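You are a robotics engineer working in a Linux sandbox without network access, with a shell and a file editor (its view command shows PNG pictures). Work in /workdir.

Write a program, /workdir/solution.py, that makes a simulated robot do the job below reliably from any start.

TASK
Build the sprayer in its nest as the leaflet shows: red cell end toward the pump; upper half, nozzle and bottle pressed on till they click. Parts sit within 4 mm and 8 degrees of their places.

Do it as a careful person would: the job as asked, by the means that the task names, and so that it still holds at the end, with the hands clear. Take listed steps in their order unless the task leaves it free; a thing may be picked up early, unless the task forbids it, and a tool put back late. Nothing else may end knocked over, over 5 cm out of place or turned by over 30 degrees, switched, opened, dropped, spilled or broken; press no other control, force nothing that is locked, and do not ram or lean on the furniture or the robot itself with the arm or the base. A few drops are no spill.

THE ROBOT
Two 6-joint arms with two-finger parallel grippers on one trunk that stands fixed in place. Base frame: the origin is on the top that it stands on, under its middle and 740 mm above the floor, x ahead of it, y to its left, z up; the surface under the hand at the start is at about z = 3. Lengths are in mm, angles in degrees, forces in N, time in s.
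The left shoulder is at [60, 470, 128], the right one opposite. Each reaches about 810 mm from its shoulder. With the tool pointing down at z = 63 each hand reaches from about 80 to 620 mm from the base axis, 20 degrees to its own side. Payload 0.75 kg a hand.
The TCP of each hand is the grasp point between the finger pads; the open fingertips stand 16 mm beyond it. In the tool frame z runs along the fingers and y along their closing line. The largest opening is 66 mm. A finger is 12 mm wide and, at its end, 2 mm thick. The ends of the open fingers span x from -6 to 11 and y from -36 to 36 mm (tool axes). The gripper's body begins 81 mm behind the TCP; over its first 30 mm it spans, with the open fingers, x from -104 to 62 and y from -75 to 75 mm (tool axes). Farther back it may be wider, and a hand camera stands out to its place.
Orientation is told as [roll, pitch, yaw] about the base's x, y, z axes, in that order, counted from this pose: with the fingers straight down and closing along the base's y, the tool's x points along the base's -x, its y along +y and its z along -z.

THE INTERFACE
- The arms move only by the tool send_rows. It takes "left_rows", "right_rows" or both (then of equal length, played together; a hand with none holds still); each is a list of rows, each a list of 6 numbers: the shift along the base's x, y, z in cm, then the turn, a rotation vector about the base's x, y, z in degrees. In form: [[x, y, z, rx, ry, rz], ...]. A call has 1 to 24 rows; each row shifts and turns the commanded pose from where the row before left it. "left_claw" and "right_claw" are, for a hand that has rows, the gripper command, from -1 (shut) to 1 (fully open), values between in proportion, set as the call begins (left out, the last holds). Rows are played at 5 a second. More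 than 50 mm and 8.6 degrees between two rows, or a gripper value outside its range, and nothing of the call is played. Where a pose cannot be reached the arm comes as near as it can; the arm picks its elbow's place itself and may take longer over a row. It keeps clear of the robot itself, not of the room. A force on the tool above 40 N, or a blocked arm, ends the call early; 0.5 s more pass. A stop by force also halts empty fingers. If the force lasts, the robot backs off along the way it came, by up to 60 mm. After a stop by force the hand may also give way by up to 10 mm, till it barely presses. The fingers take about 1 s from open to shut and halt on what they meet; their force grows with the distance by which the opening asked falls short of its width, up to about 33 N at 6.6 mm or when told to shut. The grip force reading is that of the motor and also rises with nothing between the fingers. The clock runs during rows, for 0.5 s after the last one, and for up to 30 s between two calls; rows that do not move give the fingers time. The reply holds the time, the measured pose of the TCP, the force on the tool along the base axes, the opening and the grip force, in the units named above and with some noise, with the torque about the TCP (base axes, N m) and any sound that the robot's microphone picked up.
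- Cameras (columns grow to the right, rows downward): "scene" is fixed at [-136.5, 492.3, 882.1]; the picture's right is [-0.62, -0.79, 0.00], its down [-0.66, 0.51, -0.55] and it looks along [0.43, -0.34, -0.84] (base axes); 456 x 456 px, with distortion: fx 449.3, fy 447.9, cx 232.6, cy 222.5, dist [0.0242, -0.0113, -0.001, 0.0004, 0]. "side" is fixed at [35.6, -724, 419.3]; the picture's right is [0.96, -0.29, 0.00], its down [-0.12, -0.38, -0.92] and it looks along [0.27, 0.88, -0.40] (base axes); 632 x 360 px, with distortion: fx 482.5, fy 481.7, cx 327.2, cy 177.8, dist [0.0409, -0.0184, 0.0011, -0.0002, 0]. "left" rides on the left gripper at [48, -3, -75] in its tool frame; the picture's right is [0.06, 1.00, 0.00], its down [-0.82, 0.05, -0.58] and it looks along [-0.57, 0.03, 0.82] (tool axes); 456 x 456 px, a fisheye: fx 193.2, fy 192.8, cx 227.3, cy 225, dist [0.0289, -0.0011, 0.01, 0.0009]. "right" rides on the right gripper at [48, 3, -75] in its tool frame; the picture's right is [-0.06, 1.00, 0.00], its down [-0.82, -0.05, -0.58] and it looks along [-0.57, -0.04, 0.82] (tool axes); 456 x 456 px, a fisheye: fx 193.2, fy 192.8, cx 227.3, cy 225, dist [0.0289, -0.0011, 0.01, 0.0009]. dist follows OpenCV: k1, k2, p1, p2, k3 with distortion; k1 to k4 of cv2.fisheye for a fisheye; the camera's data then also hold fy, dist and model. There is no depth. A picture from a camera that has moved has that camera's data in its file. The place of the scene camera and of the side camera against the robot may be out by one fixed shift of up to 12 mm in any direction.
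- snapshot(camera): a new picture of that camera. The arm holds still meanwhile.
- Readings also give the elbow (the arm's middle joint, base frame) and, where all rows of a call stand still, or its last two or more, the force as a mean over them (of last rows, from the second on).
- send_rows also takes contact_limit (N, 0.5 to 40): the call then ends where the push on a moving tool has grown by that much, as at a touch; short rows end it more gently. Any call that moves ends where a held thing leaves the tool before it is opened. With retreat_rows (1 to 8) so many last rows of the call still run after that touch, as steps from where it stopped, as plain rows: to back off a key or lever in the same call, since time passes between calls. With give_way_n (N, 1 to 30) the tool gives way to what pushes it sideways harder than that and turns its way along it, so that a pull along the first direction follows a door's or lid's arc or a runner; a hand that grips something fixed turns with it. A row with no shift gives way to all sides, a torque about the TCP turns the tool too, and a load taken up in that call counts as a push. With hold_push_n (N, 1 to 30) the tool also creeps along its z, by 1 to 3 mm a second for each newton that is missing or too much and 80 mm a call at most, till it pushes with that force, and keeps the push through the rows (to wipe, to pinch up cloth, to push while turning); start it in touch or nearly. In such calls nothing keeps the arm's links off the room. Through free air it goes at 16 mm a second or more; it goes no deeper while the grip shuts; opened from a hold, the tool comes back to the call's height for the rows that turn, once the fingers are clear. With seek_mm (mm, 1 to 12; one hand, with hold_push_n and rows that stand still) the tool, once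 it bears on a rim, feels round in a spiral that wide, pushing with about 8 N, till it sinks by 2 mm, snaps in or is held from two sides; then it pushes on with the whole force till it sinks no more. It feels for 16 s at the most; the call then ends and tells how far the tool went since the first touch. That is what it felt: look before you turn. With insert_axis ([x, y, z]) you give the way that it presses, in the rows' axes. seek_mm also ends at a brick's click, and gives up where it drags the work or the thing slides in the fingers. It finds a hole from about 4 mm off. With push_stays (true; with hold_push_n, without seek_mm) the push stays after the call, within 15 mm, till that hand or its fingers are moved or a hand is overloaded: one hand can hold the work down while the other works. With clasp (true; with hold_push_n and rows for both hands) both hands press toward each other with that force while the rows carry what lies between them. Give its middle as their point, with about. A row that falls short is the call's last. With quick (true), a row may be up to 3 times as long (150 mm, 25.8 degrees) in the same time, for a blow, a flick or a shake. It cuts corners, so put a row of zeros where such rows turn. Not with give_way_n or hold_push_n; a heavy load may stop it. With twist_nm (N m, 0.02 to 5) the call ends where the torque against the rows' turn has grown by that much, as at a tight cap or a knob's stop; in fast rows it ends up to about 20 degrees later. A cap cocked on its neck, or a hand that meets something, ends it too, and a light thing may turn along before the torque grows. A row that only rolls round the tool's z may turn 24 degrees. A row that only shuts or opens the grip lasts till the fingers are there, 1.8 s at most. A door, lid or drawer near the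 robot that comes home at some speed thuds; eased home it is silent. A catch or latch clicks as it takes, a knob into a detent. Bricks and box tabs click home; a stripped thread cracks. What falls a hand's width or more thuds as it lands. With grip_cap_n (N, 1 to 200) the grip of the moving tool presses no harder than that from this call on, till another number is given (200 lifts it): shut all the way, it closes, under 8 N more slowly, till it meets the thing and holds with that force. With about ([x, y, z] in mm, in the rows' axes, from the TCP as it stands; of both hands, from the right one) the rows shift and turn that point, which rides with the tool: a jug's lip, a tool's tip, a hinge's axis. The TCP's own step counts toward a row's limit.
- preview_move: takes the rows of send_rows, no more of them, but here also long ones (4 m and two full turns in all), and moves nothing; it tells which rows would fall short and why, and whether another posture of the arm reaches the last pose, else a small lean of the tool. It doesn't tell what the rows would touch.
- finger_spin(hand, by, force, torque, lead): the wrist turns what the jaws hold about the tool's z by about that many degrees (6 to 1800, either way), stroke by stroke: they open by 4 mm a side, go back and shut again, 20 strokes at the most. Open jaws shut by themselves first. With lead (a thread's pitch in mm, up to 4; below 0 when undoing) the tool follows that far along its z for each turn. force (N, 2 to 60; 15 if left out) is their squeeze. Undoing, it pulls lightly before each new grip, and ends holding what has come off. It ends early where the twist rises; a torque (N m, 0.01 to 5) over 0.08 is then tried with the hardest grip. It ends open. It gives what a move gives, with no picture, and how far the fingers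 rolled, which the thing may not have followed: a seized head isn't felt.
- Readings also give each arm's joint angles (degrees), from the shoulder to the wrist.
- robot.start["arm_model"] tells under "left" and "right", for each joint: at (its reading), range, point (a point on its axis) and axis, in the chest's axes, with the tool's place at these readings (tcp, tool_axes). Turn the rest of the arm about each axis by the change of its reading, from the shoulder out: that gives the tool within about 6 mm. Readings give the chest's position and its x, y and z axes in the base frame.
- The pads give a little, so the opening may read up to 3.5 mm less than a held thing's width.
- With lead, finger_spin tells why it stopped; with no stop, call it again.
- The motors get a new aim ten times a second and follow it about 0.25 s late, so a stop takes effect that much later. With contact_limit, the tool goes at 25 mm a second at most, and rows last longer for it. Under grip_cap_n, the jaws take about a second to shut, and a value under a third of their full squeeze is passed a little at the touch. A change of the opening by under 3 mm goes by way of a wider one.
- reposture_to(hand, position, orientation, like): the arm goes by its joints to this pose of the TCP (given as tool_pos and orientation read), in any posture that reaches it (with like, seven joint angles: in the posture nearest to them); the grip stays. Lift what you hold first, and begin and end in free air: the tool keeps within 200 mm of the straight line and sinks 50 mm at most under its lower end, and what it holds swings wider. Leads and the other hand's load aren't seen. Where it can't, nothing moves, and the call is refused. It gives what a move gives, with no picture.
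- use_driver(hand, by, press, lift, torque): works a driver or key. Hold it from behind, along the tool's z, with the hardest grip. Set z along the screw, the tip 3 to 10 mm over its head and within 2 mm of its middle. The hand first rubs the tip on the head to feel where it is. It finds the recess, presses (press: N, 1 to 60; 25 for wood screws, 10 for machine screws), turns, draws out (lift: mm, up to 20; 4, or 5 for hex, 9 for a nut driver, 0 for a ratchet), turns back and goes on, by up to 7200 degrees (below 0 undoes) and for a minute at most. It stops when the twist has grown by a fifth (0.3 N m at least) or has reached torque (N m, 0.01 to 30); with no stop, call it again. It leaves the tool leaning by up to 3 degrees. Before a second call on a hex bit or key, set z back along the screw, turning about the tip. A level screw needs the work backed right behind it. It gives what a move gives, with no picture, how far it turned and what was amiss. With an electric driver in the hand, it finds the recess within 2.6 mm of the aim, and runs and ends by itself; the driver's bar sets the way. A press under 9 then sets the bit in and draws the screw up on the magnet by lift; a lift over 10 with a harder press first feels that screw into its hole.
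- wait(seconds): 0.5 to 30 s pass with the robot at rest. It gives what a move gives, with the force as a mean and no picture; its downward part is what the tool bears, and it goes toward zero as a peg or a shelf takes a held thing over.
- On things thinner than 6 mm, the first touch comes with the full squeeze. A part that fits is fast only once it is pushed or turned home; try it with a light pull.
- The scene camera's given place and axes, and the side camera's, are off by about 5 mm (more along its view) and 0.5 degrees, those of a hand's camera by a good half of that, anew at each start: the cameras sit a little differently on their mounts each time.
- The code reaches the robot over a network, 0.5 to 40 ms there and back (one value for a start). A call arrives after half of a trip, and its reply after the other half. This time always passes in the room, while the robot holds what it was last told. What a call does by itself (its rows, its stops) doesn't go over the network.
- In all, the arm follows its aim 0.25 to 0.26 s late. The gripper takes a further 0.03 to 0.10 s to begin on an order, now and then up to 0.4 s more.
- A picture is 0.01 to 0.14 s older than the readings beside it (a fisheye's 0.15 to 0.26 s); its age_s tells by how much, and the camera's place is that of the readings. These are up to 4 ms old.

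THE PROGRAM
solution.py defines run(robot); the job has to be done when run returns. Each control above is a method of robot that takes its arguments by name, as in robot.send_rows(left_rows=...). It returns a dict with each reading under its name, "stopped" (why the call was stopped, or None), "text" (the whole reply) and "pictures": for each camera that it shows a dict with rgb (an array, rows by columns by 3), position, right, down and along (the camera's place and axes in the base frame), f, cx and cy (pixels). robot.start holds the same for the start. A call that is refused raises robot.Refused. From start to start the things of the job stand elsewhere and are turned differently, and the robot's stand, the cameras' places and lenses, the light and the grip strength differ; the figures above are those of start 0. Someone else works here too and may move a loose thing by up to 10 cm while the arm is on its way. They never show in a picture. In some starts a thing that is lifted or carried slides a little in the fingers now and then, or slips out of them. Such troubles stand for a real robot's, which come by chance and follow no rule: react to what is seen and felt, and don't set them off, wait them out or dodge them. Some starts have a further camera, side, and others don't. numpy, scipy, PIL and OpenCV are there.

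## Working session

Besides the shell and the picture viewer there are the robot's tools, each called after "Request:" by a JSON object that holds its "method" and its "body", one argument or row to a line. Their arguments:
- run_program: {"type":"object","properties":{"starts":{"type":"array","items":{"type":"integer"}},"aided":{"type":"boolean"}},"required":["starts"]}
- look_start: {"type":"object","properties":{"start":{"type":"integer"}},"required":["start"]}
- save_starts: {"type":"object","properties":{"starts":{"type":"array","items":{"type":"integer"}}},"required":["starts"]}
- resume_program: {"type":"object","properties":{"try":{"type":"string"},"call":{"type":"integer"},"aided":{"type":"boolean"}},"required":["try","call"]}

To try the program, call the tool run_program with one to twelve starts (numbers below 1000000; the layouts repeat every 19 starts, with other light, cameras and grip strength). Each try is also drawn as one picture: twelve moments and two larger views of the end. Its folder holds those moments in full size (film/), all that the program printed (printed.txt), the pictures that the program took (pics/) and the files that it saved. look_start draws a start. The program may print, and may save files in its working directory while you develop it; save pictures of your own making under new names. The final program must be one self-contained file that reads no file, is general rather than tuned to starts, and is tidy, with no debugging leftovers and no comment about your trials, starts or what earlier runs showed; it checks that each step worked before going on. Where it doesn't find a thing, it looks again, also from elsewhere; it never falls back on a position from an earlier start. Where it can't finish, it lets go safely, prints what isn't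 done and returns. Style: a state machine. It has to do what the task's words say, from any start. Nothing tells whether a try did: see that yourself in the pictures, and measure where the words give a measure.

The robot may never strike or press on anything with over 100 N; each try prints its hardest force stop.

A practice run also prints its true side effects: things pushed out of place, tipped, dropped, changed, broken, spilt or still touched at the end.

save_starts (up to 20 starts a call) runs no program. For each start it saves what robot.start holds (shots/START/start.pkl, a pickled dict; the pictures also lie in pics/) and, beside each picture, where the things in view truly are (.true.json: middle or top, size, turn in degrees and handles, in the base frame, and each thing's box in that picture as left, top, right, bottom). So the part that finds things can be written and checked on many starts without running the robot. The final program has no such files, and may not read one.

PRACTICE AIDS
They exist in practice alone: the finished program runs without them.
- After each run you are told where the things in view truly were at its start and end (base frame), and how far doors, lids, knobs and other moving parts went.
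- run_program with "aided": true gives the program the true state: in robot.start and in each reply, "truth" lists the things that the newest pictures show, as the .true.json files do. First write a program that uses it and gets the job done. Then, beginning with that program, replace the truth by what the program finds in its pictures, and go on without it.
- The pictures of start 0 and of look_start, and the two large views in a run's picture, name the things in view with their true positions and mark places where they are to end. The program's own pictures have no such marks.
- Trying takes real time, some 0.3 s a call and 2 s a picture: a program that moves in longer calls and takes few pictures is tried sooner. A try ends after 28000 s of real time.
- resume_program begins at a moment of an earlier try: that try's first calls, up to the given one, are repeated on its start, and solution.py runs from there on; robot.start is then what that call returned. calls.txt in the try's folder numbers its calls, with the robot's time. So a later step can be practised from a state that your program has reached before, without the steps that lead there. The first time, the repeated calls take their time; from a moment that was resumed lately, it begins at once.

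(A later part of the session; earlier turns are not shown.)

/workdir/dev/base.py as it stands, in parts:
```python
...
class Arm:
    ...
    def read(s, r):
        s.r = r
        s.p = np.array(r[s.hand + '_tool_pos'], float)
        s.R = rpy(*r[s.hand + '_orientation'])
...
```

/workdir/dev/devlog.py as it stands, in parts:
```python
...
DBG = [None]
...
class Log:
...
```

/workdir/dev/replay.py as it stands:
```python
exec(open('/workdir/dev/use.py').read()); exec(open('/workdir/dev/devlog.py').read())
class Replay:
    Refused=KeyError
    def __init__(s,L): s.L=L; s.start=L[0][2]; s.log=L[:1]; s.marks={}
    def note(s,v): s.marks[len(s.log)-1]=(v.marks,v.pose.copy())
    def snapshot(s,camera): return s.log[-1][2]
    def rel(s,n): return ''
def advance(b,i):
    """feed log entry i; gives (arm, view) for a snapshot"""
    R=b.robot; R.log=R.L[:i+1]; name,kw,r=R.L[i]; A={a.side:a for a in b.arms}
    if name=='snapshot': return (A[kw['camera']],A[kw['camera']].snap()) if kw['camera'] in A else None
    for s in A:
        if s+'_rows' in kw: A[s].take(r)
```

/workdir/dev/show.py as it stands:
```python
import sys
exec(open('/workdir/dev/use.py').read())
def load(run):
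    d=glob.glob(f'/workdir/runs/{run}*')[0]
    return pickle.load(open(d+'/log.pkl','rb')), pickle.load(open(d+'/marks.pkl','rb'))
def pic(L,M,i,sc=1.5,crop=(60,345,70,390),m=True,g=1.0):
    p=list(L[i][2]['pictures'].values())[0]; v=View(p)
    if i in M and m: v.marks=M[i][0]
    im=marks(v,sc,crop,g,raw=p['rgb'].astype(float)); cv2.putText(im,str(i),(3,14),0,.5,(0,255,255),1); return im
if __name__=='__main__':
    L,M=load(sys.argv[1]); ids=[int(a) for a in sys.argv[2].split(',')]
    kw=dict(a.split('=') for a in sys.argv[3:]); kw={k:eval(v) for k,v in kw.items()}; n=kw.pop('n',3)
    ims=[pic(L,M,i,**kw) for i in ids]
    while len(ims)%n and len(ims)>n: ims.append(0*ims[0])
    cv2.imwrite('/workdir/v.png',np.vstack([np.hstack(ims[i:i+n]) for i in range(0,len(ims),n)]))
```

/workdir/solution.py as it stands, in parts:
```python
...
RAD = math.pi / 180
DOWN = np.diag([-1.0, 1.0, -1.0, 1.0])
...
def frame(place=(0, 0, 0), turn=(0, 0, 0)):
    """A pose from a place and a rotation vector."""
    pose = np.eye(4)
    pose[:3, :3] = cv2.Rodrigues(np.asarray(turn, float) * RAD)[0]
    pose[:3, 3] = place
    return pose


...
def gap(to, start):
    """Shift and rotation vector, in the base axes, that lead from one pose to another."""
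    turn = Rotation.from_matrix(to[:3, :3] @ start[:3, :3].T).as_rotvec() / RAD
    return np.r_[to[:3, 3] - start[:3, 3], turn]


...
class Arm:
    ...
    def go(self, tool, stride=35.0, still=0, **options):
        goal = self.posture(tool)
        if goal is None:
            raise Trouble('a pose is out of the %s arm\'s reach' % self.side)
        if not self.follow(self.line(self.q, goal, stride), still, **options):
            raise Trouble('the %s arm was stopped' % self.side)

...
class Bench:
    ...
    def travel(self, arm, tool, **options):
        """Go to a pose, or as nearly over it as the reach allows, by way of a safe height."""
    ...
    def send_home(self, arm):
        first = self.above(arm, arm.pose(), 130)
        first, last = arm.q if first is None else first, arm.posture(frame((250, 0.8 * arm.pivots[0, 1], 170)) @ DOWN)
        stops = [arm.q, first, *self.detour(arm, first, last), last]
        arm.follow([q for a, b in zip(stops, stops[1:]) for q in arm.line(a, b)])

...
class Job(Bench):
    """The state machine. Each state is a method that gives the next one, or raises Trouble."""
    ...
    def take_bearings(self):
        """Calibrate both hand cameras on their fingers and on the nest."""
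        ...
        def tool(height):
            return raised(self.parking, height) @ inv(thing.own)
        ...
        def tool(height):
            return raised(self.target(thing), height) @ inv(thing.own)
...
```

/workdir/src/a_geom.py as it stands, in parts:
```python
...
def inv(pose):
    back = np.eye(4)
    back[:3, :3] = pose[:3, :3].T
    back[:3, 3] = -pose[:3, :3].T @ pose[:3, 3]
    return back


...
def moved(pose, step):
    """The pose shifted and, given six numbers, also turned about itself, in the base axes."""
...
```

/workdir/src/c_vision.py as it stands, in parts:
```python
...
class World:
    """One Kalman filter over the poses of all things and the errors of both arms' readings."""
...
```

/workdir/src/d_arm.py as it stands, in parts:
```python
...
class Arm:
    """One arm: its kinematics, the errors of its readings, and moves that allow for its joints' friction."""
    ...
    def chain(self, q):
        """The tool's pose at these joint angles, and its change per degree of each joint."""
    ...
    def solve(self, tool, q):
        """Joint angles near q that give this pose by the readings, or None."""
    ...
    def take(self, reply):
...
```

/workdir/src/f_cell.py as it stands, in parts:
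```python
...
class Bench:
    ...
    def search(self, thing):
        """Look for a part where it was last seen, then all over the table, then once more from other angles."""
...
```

```bash
cd /workdir; grep -E "SETBACK|CUT|STATE (fetch|lay|park|move|find)" runs/030_start25/dbg.txt | cut -c1-170 | head -30; grep -v guess runs/030_start25/dbg.txt | sed -n '/STATE fetch switch/,$p' | cut -c1-130 | head -22
```

```text
STATE find lower half call 0
STATE find cell call 3
STATE move_aside cell call 6
STATE park cell call 18
STATE find pump call 31
STATE fetch lower half call 43
STATE lay lower half call 55
STATE fetch cell call 85
STATE lay cell call 97
STATE fetch pump call 108
SETBACK the pump is not where it was
STATE find pump call 114
STATE fetch pump call 117
CUT right None ["right hand out of reach, approached as far as the arm can: row 4 (row 4: the arm would meet the robot's body; short by 5.0 mm and 0.0 degrees)"]
SETBACK the right arm was stopped
STATE fetch pump call 125
CUT right None ["right hand out of reach, approached as far as the arm can: row 3 (row 3: the arm would meet the robot's body; short by 4.0 mm and 0.0 degrees)"]
SETBACK the right arm was stopped
STATE fetch pump call 133
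CUT right None ["right hand out of reach, approached as far as the arm can: row 4 (row 4: the arm would meet the robot's body; short by 5.0 mm and 0.0 degrees)"]
SETBACK the right arm was stopped
STATE fetch pump call 143
CUT right None ["right hand out of reach, approached as far as the arm can: row 3 (row 3: the arm would meet the robot's body; short by 5.0 mm and 0.0 degrees)"]
SETBACK the right arm was stopped
STATE fetch pump call 153
STATE lay pump call 164
STATE fetch collar call 175
STATE lay collar call 188
STATE fetch muzzle plate call 222
STATE lay muzzle plate call 236
STATE fetch switch panel call 268
   plan switch panel 2.9 right (0, 0, 11) 7 lean 20
   look 271 r nest 0.94/0.26 lower half 0.95/0.18 switch panel 1.00/1.00
   look 273 r nest 1.00/0.23 switch panel 0.95/1.00
   settle 9 [-4.9  2.6 -3.8  1.1  2.1  1.3]
   settle 4 [-0.8  0.4 -0.7  0.8  1.2  0.5]
   gripped switch panel 4.9 [-1.4 -1.   0.5  0.9 -1.2 -0.2]
   look 293 r nest 0.98/0.26 switch panel 1.00/0.55
STATE lay switch panel call 293
   look 295 r nest 0.98/0.22 lower half 0.85/0.39 switch panel 0.60/0.55
   look 297 r nest 0.98/0.20 lower half 0.89/0.27 switch panel 0.76/0.53
   settle 9 [-1.9 14.4  2.8  1.9 -1.7 -0.1]
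   touch -0.0 F 18.0 19.84 lag 2.8
   look 309 r nest 0.98/0.20 lower half 0.96/0.26 switch panel 0.43/0.55
SETBACK the switch panel does not lie in the fingers as it should
STATE recover switch panel call 309
STATE lay switch panel call 312
   widened switch panel (0.5517241379310345, 0.5272727272727272)
   look 314 r nest 0.97/0.21 lower half 0.94/0.27 switch panel 0.72/0.53
   look 316 r nest 1.00/0.23 lower half 0.90/0.26 switch panel 0.69/0.53
   settle 9 [2.7 2.1 4.8 0.5 1.6 0.2]
   touch 0.5 F 10.7 27.0 lag 1.0
```

```bash
cd /workdir; python dev/show.py 030_start20 306,324,326,345,364,385 sc=1.35 "crop=(20,345,50,410)"; python - <<'E'
import pickle
L=pickle.load(open('/workdir/runs/030_start20/log.pkl','rb'))
print(list(L[0][2]['pictures']))
for i in (306,324,326,345,364,385,402):
    print(i,[(t['name'][:6],t['centre'],t['yaw'],t['tilt'],t['foot_top_z']) for t in L[i][2]['truth'] if 'half' in t['name'] or 'plate' in t['name'] or 'panel' in t['name']])
print(L[0][2]['truth'][0])
E
```

```text
['scene', 'right', 'left', 'side']
306 [('lower ', [283.0, -20.0, 18.0], -91.0, 0, [8.0, 28.0]), ('black-', [344.0, 72.0, 28.0], -1.0, 90, [11.0, 45.0]), ('muzzle', [341.0, -120.0, 28.0], -1.0, 90, [11.0, 45.0]), ('upper ', [470.0, 398.0, 10.0], 76.0, 0, [0.0, 20.0])]
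324 [('lower ', [283.0, -20.0, 18.0], -91.0, 0, [8.0, 28.0]), ('black-', [344.0, 72.0, 28.0], -1.0, 90, [11.0, 45.0]), ('muzzle', [341.0, -120.0, 28.0], -1.0, 90, [11.0, 45.0]), ('upper ', [283.0, -23.0, 69.0], -91.0, 3, [53.0, 85.0])]
326 [('lower ', [283.0, -20.0, 18.0], -91.0, 0, [8.0, 28.0]), ('black-', [344.0, 72.0, 28.0], -1.0, 90, [11.0, 45.0]), ('muzzle', [341.0, -120.0, 28.0], -1.0, 90, [11.0, 45.0]), ('upper ', [285.0, -21.0, 53.0], -91.0, 1, [40.0, 65.0])]
345 [('lower ', [285.0, -21.0, 18.0], -90.0, 0, [8.0, 28.0]), ('black-', [345.0, 73.0, 28.0], 0.0, 90, [11.0, 45.0]), ('muzzle', [345.0, -121.0, 28.0], 0.0, 90, [10.0, 45.0]), ('upper ', [285.0, -23.0, 41.0], -90.0, 2, [28.0, 54.0])]
364 [('lower ', [285.0, -21.0, 18.0], -90.0, 0, [8.0, 28.0]), ('black-', [345.0, 72.0, 28.0], 0.0, 90, [10.0, 45.0]), ('muzzle', [344.0, -121.0, 28.0], 0.0, 90, [10.0, 45.0]), ('upper ', [284.0, -23.0, 41.0], -90.0, 2, [28.0, 54.0])]
385 [('lower ', [284.0, -21.0, 18.0], -90.0, 0, [8.0, 28.0]), ('black-', [344.0, 73.0, 28.0], 0.0, 90, [11.0, 45.0]), ('muzzle', [344.0, -121.0, 28.0], 0.0, 90, [10.0, 45.0]), ('upper ', [284.0, -25.0, 43.0], -90.0, 2, [28.0, 58.0])]
402 [('lower ', [284.0, -21.0, 18.0], -90.0, 0, [8.0, 28.0]), ('black-', [344.0, 72.0, 28.0], 0.0, 90, [11.0, 45.0]), ('muzzle', [344.0, -121.0, 28.0], 0.0, 90, [10.0, 45.0]), ('upper ', [285.0, -25.0, 42.0], -90.0, 2, [28.0, 57.0])]
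{'name': 'lower housing half', 'centre': [142.0, 186.0, 8.0], 'size': [200.0, 181.0, 20.0], 'yaw': -64.0, 'tilt': 2, 'foot_top_z': [-6.0, 22.0]}
```

View /workdir/v.png

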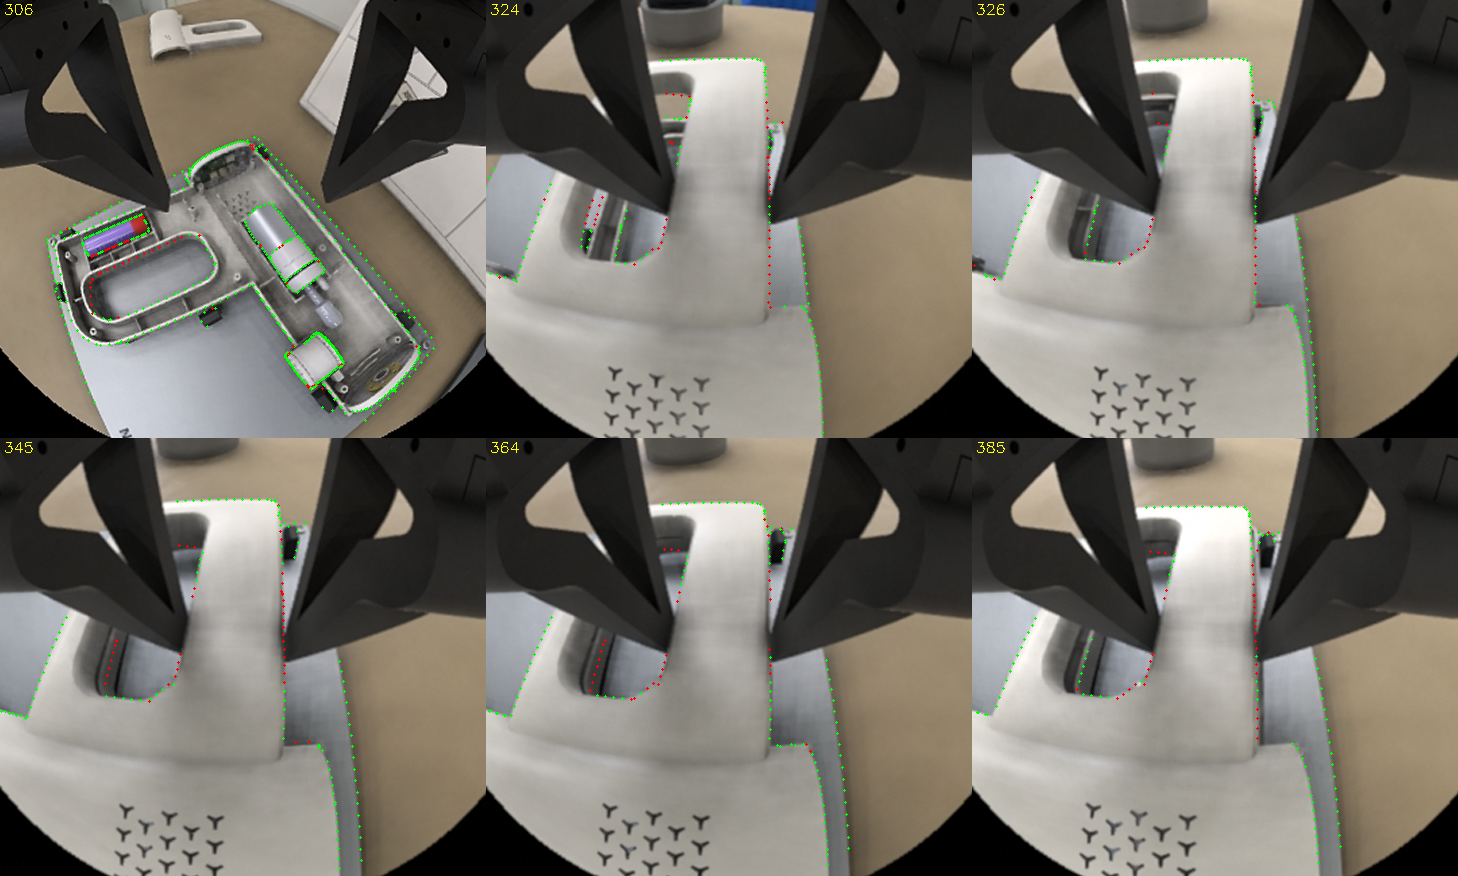

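```bash
cd /workdir; cat > dev/calls.py <<'E'
import sys,pickle,glob,numpy as np
np.set_printoptions(precision=1,suppress=True,linewidth=200)
L=pickle.load(open(glob.glob(f'/workdir/runs/{sys.argv[1]}*')[0]+'/log.pkl','rb'))
for i in range(int(sys.argv[2]),int(sys.argv[3])):
    n,kw,r=L[i]
    if n!='send_rows': print(i,n); continue
    s='left' if 'left_rows' in kw else 'right'; R=np.array(kw[s+'_rows']); 
    print(i,s[0],len(R),(R.sum(0)*[10,10,10,1,1,1]),'->',np.array(r[s+'_tool_pos']),np.array(r[s+'_joint angles'])[[0,1,3,4,5,6]],'F',np.array(r[s+'_wrist_force']),r[s+'_opening'],r.get('heard') or '',(r['stopped'] or '')[:60])
E
python dev/calls.py 030_start25 270 284 | sed 's/  */ /g'; python dev/calls.py 030_start25 294 309| sed 's/  */ /g'; python dev/calls.py 030_start25 121 125| sed 's/  */ /g'; python - <<'E'
import pickle
L=pickle.load(open('/workdir/runs/030_start25/log.pkl','rb')); print([L[i][2].get('right_orientation') for i in (123,124,272,296)])
E
```

```text
270 r 6 [ 4.8 -11.1 -25.3 -9.3 -1.7 19.4] -> [ 380.7 -216.2 82.4] [ 47.2 5.9 115.8 -27.2 43.4 -114.3] F [-0.1 -0.3 3.3] 19.7 
271 snapshot
272 r 5 [ 12.5 -0.2 -19.1 0.4 0.6 -0.2] -> [ 390.7 -220.1 61.4] [ 45.5 9.1 115.9 -27.8 40.6 -114.1] F [-3.3 -2.1 2. ] 19.7 
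273 snapshot
274 r 2 [ 1.4 -4.1 12.6 0.2 -1.4 -1.1] -> [ 391.9 -223.3 64.1] [ 45.4 8.8 115.9 -28.5 41.4 -113.1] F [ 2.3 1.9 -3.6] 19.7 
275 r 2 [-2.2 0.9 -1. 0.1 0.7 0.5] -> [ 390.3 -222.9 63.7] [ 45.3 8.8 115.9 -27.6 41.4 -114.3] F [ 2.3 2.6 -3.6] 19.7 
276 r 2 [ -1.6 -0.4 -12.5 -1.2 1.4 0.1] -> [ 388.8 -222.8 59.5] [ 45.2 9.2 115.8 -26.6 41.4 -115.2] F [-3.5 -4.4 -0.6] 19.7 
277 r 2 [-0.3 1.4 12.1 1.3 -0.9 0.3] -> [ 388.5 -223.3 61.2] [ 45.2 9. 115.8 -26.7 41.8 -115.1] F [ 1.2 0. -3.3] 19.7 
278 r 2 [-0.5 0.3 0.2 0.1 0.1 0.1] -> [ 389.2 -221.8 63.8] [ 45.2 8.7 115.8 -26.5 41.4 -115.3] F [ 3.7 3.7 -2.3] 19.7 
279 r 2 [ -1.6 -0.4 -13. -1.2 1.5 0.2] -> [ 387.7 -222. 58.8] [ 45.2 9.3 115.8 -26.1 41.4 -115.8] F [-3.6 -4.3 -0.2] 19.7 
280 r 2 [ 0.3 0.7 12.1 1.2 -1.1 0.1] -> [ 386.7 -221.8 61. ] [ 45.2 8.9 115.7 -25.5 41.8 -116.2] F [ 1.6 1.8 -4.1] 19.7 
281 r 2 [ -1.4 -0.3 -12.4 -1.1 1.4 0.1] -> [ 386.6 -222. 59.1] [ 45.2 9.2 115.7 -25.5 41.8 -116.5] F [-2.3 -2.6 1.8] 19.7 
282 r 2 [ 0.1 1.1 11.5 1.2 -1. 0.1] -> [ 385.7 -221.7 60.8] [ 45.2 8.9 115.7 -25. 41.9 -116.6] F [ 0.3 1.8 -5.3] 19.7 
283 r 2 [-0.6 0.4 -0.2 0.1 0.2 0.2] -> [ 385.1 -220.9 61.4] [ 45.2 8.8 115.7 -24.5 41.9 -117.3] F [ 2.8 3.4 -2.6] 19.7 
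294 r 16 [-74.2 291.2 2. -1.2 4.3 4.2] -> [313.4 71.2 79.1] [ 70.7 50.6 40.2 -17.9 82.1 -111.5] F [ -5.1 -13.5 -2.1] 4.9 
295 snapshot
296 r 7 [ 8.9 -3.4 -27.9 -1.6 -1.1 -2.3] -> [320.2 68.6 57.7] [ 70.6 52.5 41.1 -19.5 80.7 -109.5] F [-4.4 -9.8 4.9] 4.9 
297 snapshot
298 r 2 [ 6.3 -9.3 -9.1 -2.2 -1.9 -2.7] -> [321.2 67.1 56.5] [ 71.1 52.8 41.2 -22. 81. -106.4] F [-3.5 -4.3 7.7] 4.9 
299 r 2 [ 6.2 -0.9 -1.2 -0.4 -1.8 -0.6] -> [324.3 67.2 54.7] [ 71.5 53.5 40.7 -24. 81.1 -105.4] F [-3.9 -3.8 7.9] 4.9 
300 r 2 [ 3.8 -1. -1.3 -0.5 -1.1 -0. ] -> [329.9 65.6 52.3] [ 71.4 54.2 40.2 -25.4 81.3 -105.3] F [-5.6 -7.4 7.8] 5.0 
301 r 2 [-1.7 2. -1.7 0.3 0.6 0.4] -> [330.7 66.1 52.3] [ 71.3 54.4 39.7 -25.5 81.4 -105.6] F [ -5.8 -10.1 8.6] 5.0 
302 r 2 [-0.6 1.7 -1.5 0.2 0.3 0.3] -> [332.1 66.6 51.9] [ 71. 55. 38.5 -24.8 82. -106.2] F [-2.3 -4. 9.8] 5.0 
303 r 2 [-2.3 3.3 -1.1 0.6 0.8 0.6] -> [333.5 67.8 51.4] [ 70.8 55. 38.6 -24.5 81.4 -106.7] F [ 0.2 5.2 16.3] 5.0 
304 r 2 [-2.9 0.4 -1.7 0.1 0.9 0.1] -> [334.5 67.5 51.5] [ 70.5 54.8 38.6 -23.5 81.3 -106.8] F [-4.3 -7.6 14.3] 5.0 
305 r 2 [-4.1 2. -1.4 0.3 1.3 0.7] -> [335.2 67. 52. ] [ 70. 54.7 38.5 -22.2 81.2 -107.7] F [ 0. 1.8 15.8] 5.0 
306 r 2 [-4.5 3.1 -1.3 0.7 1.4 0.7] -> [335.9 67.2 52.3] [ 69.5 54.5 38.5 -20.8 81. -108.3] F [ 1.1 2.8 18.2] 5.0 
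307 r 2 [-5.3 2.9 -1.2 0.6 1.6 0.7] -> [336.4 67.3 52.4] [ 69.1 54.4 38.5 -19.7 80.8 -108.8] F [ 0.2 -3.8 18. ] 5.1 
308 r 3 [-0.1 -0.3 -2.9 -0.3 0.1 0. ] -> [336.4 67.4 52.4] [ 69. 54.4 38.5 -19.5 80.8 -109. ] F [ 0.8 -1.6 20.6] 5.1 
121 snapshot
122 r 5 [ -3.2 0.4 -19.4 0.4 -0.2 0.5] -> [96.6 22.8 26.8] [85.8 34.3 78.4 -0.1 67.6 -4.3] F [-0.4 1. 3.1] 41.7 
123 l 3 [0. 0. 0. 0. 0. 0.] -> [249.4 375.5 180.8] [ 24.7 -28.3 126. 1.9 81.1 26.6] F [ 2.5 -1.2 -0.1] 41.5 
124 r 3 [0. 0. 0. 0. 0. 0.] -> [96.6 22.1 26. ] [85.8 34.3 78.5 -0.1 67.6 -4.3] F [0.7 1.1 1.5] 41.7 
[[-0.1, 0.3, 90.0], [-0.1, 0.4, 90.1], [-0.4, 24.8, 178.4], [1.5, 20.1, -177.5]]
```

View /workdir/runs/030_start25/film.png

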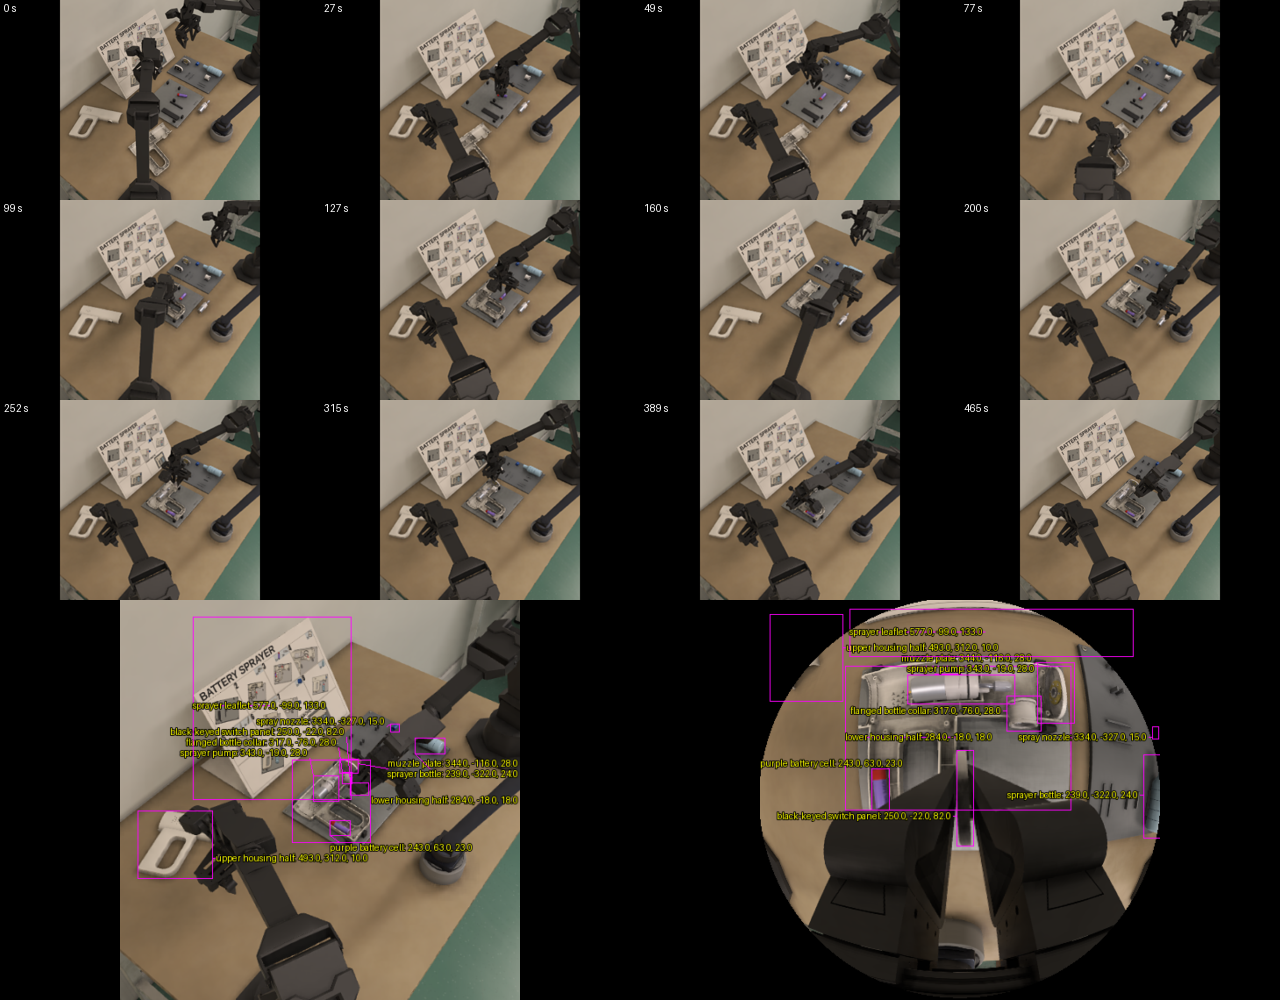

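```bash
cd /workdir; cat > dev/lagfit.py <<'E'
exec(open('/workdir/dev/replay.py').read())
def data(run):
    L=pickle.load(open(glob.glob(f'/workdir/runs/{run}')[0]+'/log.pkl','rb')); w=World(); R=Replay(L); out=[]
    for side in ('left','right'):
        a=Arm(R,side,w); cmd=a.chain(a.q)[0]; aim=a.q.copy(); sg=np.zeros(6)
        for i,(n,kw,r) in enumerate(L):
            if n!='send_rows' or side+'_rows' not in kw: continue
            for row in kw[side+'_rows']: cmd=moved(cmd,np.array(row)*[10,10,10,1,1,1])
            q0=a.q.copy(); a.q=np.array(r[side+'_joint angles'])[Arm.JOINTS]; a.take(r)
            if r['stopped']: cmd=a.chain(a.q)[0]; continue
            if 'out of reach' in r['text']: break
            aim=a.solve(cmd,a.q)
            if aim is None: continue
            sg=np.where(abs(a.q-q0)>0.03,np.sign(a.q-q0),0)
            out.append(dict(side=side,i=i,q=a.q.copy(),lag=aim-a.q,sg=sg,dq=a.q-q0,F=a.force,tool=a.chain(a.q),n=len(kw[side+'_rows']),op=a.opening))
    return out
if __name__=='__main__':
    import matplotlib
E
sed -i '/^if __name__/,$d' dev/lagfit.py
cat > dev/t.py <<'E'
exec(open('/workdir/dev/lagfit.py').read())
D=data('030_start25')
for d in D:
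    if d['side']=='right' and (268<d['i']<280 or 292<d['i']<301 or d['i'] in (176,190,192,238,240)): print(d['i'],d['q'].round(1),d['lag'].round(2),d['sg'])
E
python dev/t.py | sed 's/  */ /g'; cat dev/sagfit.py | head -30
```

```text
from vis0 import *
np.set_printoptions(precision=3)
X=[[] for j in range(6)];Y=[[] for j in range(6)];G=[[] for j in range(6)];TQ=[];DE=[]
for s in (5,6,13):
    d=f'../runs/007_start{s}/'; L=pickle.load(open(d+'log.pkl','rb')); off,o=pickle.load(open(d+'arm.pkl','rb'))
    K={h:Kin(L[0][2],h) for h in ('left','right')}; last={}
    for tag,h,clk,qc,qj,qm,F,Tq,i in o:
        p,R,P,A=K[h].chain(qm)
        sgn=np.array([-1,1,1,-1,1,-1]) if h=='left' else np.ones(6)
        if h in last:
            dq=qm-last[h]
            for j in range(6):
                if abs(dq[j])>2.5:
                    tq=lambda x:A[j]@np.cross(x-P[j],[0,0,1.])/100
                    f=[tq(P[2]) if j==1 else 0,tq(P[4]) if j<3 else 0,tq(p-0*R[:,2])-tq(P[4]),tq(p+100*R[:,0])-tq(p),np.sign(dq[j])]
                    X[j].append(f);Y[j].append(qc[j]-qm[j]);G[j].append((s,h))
        last[h]=qm
for j in range(6):
    x=np.array(X[j]);y=np.array(Y[j]); 
    if len(y)<5: continue
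    w=np.ones(len(y))
    for it in range(10):
        c=np.linalg.lstsq(x*w[:,None],y*w,rcond=None)[0]; r=y-x@c; w=1/np.sqrt(1+(r/0.2)**2)
    print(j,len(y),c,'res',np.median(np.abs(r)).round(3),r.std().round(3),'feat std',x.std(0),{g:round(float(np.median([a for a,b in zip(r,G[j]) if b==g])),2) for g in sorted(set(G[j]))})
```

```bash
cd /workdir; cat > dev/t.py <<'E'
exec(open('/workdir/dev/lagfit.py').read())
for run in ('030_start20','030_start25'):
  D=data(run)
  for side in ('left','right'):
    E=[d for d in D if d['side']==side and abs(d['F'][2])<6 and d['i']<330]; o=''
    for j in range(6):
        up=[d['lag'][j] for d in E if d['dq'][j]>0.5]; dn=[d['lag'][j] for d in E if d['dq'][j]<-0.5]
        if up and dn: o+=' | f %.2f s %.2f sd %.2f'%((np.median(up)-np.median(dn))/2,(np.median(up)+np.median(dn))/2,(np.std(up)+np.std(dn))/2)
    print(run[-2:],side[0],o)
E
python dev/t.py
cat > exp16.py <<'E'
def run(robot):
    robot = Log(robot); b = Job(robot); DBG[0] = False; b.take_bearings(); out = []
    for a in b.arms[::-1]:
        s = np.sign(a.pivots[0, 1]); b.travel(a, frame((220, s * 60, 90)) @ DOWN)
        for yaw in (0, 90, -90, 180):
            for ang, z in ((0, 15), (s * 50, 15), (0, 95)):
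                R = 200; start = a.chain(a.aim)[0]; t0 = frame((R * math.cos(ang * RAD), R * math.sin(ang * RAD), z), (0, 0, yaw - (yaw == 180) * s * -10)) @ DOWN
                rows = [(gap(t0, start) * [.1, .1, .1, 1, 1, 1]).tolist()] + [[-.7 * math.cos(ang * RAD), -.7 * math.sin(ang * RAD), 0, 0, 0, 0]] * 22
                r = robot.preview_move(**{a.side + '_rows': rows}); out.append((a.side, yaw, ang, z, r))
    a = b.arms[1]; b.send_home(b.arms[0]); tool = a.chain(a.aim)[0]; print(a.aim - a.q)
    e = Rotation.from_matrix((tool @ DOWN)[:3, :3]).as_euler('xyz', degrees=True)
    r = robot.reposture_to(hand='right', position=tool[:3, 3].tolist(), orientation=e.tolist()); a.take(r); print(a.aim - a.q, r['text'][:300])
    a.go(frame((300, -200, 120), (0, 0, 40)) @ DOWN, still=3, learn=0); print(a.aim - a.q)
    pickle.dump(out, open('probe.pkl', 'wb')); print(out[0][-1]['text'][:900], list(out[0][-1]))
E
cat src/[a-h]_*.py dev/devlog.py exp16.py > solution.py
```

```text
20 l  | f 0.07 s 0.41 sd 0.46 | f 0.50 s 0.68 sd 0.74 | f 0.32 s 0.02 sd 0.89 | f -0.22 s -0.88 sd 0.63 | f 0.29 s -1.16 sd 1.05 | f 0.28 s 0.43 sd 0.69
20 r  | f 0.12 s 0.14 sd 0.37 | f 0.48 s -0.03 sd 0.71 | f 0.54 s -0.27 sd 1.17 | f 0.03 s -0.57 sd 0.63 | f 0.27 s -0.25 sd 1.12 | f 0.01 s 0.44 sd 0.72
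25 l  | f -0.01 s 0.44 sd 0.18 | f 0.40 s 0.65 sd 0.80 | f 0.61 s -0.10 sd 0.55 | f -0.11 s -0.58 sd 0.33 | f 0.33 s -0.84 sd 0.70 | f -0.02 s 0.63 sd 0.47
25 r  | f 0.06 s 0.42 sd 0.19 | f 0.63 s 0.15 sd 0.47 | f 0.47 s -0.66 sd 0.72 | f -0.19 s -0.65 sd 0.52 | f 0.41 s -0.04 sd 0.62 | f 0.10 s 0.30 sd 0.27
```

Request:
{"method": "run_program", "body": {
  "starts": [25]
}}

```text
start 25: the program ran to its end; ended at 18 s after 31 calls; force stops 0; side effects: none; picture: runs/031_start25/film.png
truly, at the start (base frame, mm): lower housing half middle [172.0, 238.0, 8.0], turned -101.0 degrees; sprayer pump middle [142.0, -83.0, 12.0], turned -90.0 degrees; purple battery cell middle [267.0, -75.0, 15.0], turned -67.0 degrees; flanged bottle collar middle [230.0, -261.0, 20.0], turned -90.0 degrees; black-keyed switch panel middle [395.0, -224.0, 23.0], turned 0.0 degrees; muzzle plate middle [395.0, -301.0, 23.0], turned 0.0 degrees; upper housing half middle [493.0, 312.0, 10.0], turned -157.0 degrees; spray nozzle middle [334.0, -327.0, 15.0], turned 0.0 degrees; sprayer bottle middle [239.0, -322.0, 24.0], turned -90.0 degrees; sprayer leaflet middle [577.0, -99.0, 133.0], turned -91.0 degrees
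truly, at the end (base frame, mm): lower housing half middle [172.0, 238.0, 8.0], turned -101.0 degrees; sprayer pump middle [142.0, -83.0, 12.0], turned -90.0 degrees; purple battery cell middle [267.0, -75.0, 15.0], turned -67.0 degrees; flanged bottle collar middle [230.0, -261.0, 20.0], turned -90.0 degrees; black-keyed switch panel middle [395.0, -224.0, 23.0], turned 0.0 degrees; muzzle plate middle [395.0, -301.0, 23.0], turned 0.0 degrees; upper housing half middle [493.0, 312.0, 10.0], turned -157.0 degrees; spray nozzle middle [334.0, -327.0, 15.0], turned 0.0 degrees; sprayer bottle middle [239.0, -322.0, 24.0], turned -90.0 degrees; sprayer leaflet middle [577.0, -99.0, 133.0], turned -91.0 degrees
[ 0.38  0.18  0.43 -0.39 -0.33  0.31]
[ 0.1   0.21 -0.1  -0.06 -0.09 -0.03] clock: 15.7
left_tool_pos: [251.2, 371.5, 179.3]
left_orientation: [-3.4, 0.1, 1.9]
left_wrist_force: [3.6, -1.8, 1.6]
left_wrist_torque: [0.01, -0.17, 0.04]
left_opening: 66.0
left_finger_force: 0.1
left_joint angles: [24.4, -27.8, 0.0, 125.9, 3.1, 80.5, 25.8]
left_elbow: [-19.5, 505.2, 422.0]
righ
[ 0.07 -0.33 -0.57  0.07 -0.1  -0.43]
right hand would fall short: row 18, 19, 20, 21, 22, 23 (row 18: the arm would meet the robot's body; short by 6.0 mm and 0.0 degrees; no clear posture reaches the last pose from here) ['stopped', 'text', 'right hand would fall short', 'pictures']
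```

```bash
cd /workdir; cat > dev/t.py <<'E'
exec(open('/workdir/dev/lagfit.py').read())
for run in ('030_start20','030_start25','014_start1'):
  D=data(run)
  for side in ('left','right'):
    E=[d for d in D if d['side']==side and abs(d['F'][2])<6 and d['i']<330]; A=[];Y=[];Jj=[]
    for d in E:
        T,J=d['tool']; Ji=np.linalg.inv(J); M=np.eye(6); M[3:,3:]=T[:3,:3]; G=Ji@M
        for j in range(6):
            if abs(d['dq'][j])>0.3: A.append(np.r_[G[j],np.eye(6)[j]*np.sign(d['dq'][j]),np.eye(6)[j][1:3]]); Y.append(d['lag'][j]); Jj.append(j)
    A,Y,Jj=np.array(A),np.array(Y),np.array(Jj); w=np.ones(len(Y))
    for it in range(8):
        c=np.linalg.lstsq(np.r_[A*w[:,None],np.eye(14)*.02],np.r_[Y*w,np.zeros(14)],rcond=None)[0]; r=Y-A@c; w=1/np.sqrt(1+(r/.2)**2)
    print(run[-2:],side[0],len(Y),'mis',c[:6].round(1),'fr',c[6:12].round(2),'sag',c[12:].round(2),'res',np.array([np.median(abs(r[Jj==j]))*1.5 for j in range(6)]).round(2))
E
python dev/t.py | sed 's/  */ /g'; python - <<'E'
import pickle,re
for s,yaw,ang,z,r in pickle.load(open('/workdir/runs/031_start25/probe.pkl','rb')):
    t=r['text']; m=re.search(r'\(row (\d+): ([^;]*); short by ([\d.]+)',t)
    print(s[0],yaw,ang,z, (200-7*(int(m[1])-1)+float(m[3]),m[2][-12:]) if m else t[:40],end=' | ' if z!=95 else '\n')
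E
```

```text
20 l 250 mis [ 0. 0.9 -10. -1.2 0.6 0.1] fr [0.03 0.33 0.43 0.02 0.17 0.15] sag [-0.37 -0.64] res [0.19 0.35 0.23 0.11 0.16 0.24]
20 r 413 mis [ 0.6 0.4 -5.5 0.5 0.8 0. ] fr [0.11 0.48 0.26 0.06 0.08 0.02] sag [-0.93 -0.32] res [0.11 0.37 0.29 0.17 0.28 0.25]
25 l 104 mis [ 0. -0.1 -9.3 -1.1 0.8 -0.1] fr [ 0.08 0.37 0.48 0.02 0.14 -0.01] sag [-0.49 -0.47] res [0.11 0.3 0.19 0.16 0.15 0.12]
25 r 155 mis [-0.1 0.4 -7.2 0.9 0.9 -0.1] fr [0.11 0.8 0.35 0.01 0.1 0.15] sag [-1.03 -0.46] res [0.11 0.13 0.22 0.15 0.17 0.11]
t1 l 72 mis [ -0.4 0.7 -11.3 -1.3 0.7 0.1] fr [0.2 0.41 0.41 0.19 0.08 0.08] sag [-0.59 -0.71] res [0.13 0.2 0.26 0.09 0.26 0.22]
t1 r 265 mis [ 1.8 0.8 -5.4 0.7 0.6 -0. ] fr [-0.01 0.52 0.3 0.06 0.14 -0.01] sag [-0.85 -0.41] res [0.14 0.29 0.23 0.15 0.3 0.14]
r 0 0 15 (87.0, "robot's body") | r 0 -50.0 15 (102.0, "robot's body") | r 0 0 95 (55.0, "robot's body")
r 90 0 15 (106.0, "robot's body") | r 90 -50.0 15 (92.0, "robot's body") | r 90 0 95 (71.0, "robot's body")
r -90 0 15 (107.0, "robot's body") | r -90 -50.0 15 (138.0, 'he shoulder)') | r -90 0 95 (97.0, 'he shoulder)')
r 180 0 15 (119.0, "robot's body") | r 180 -50.0 15 (93.0, "robot's body") | r 180 0 95 (92.0, "robot's body")
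l 0 0 15 (82.0, "robot's body") | l 0 50.0 15 (100.0, "robot's body") | l 0 0 95 (54.0, "robot's body")
l 90 0 15 (106.0, "robot's body") | l 90 50.0 15 (138.0, 'he shoulder)') | l 90 0 95 (97.0, 'he shoulder)')
l -90 0 15 (104.0, "robot's body") | l -90 50.0 15 (91.0, "robot's body") | l -90 0 95 (70.0, "robot's body")
l 180 0 15 (118.0, "robot's body") | l 180 50.0 15 (92.0, "robot's body") | l 180 0 95 (91.0, "robot's body")
```

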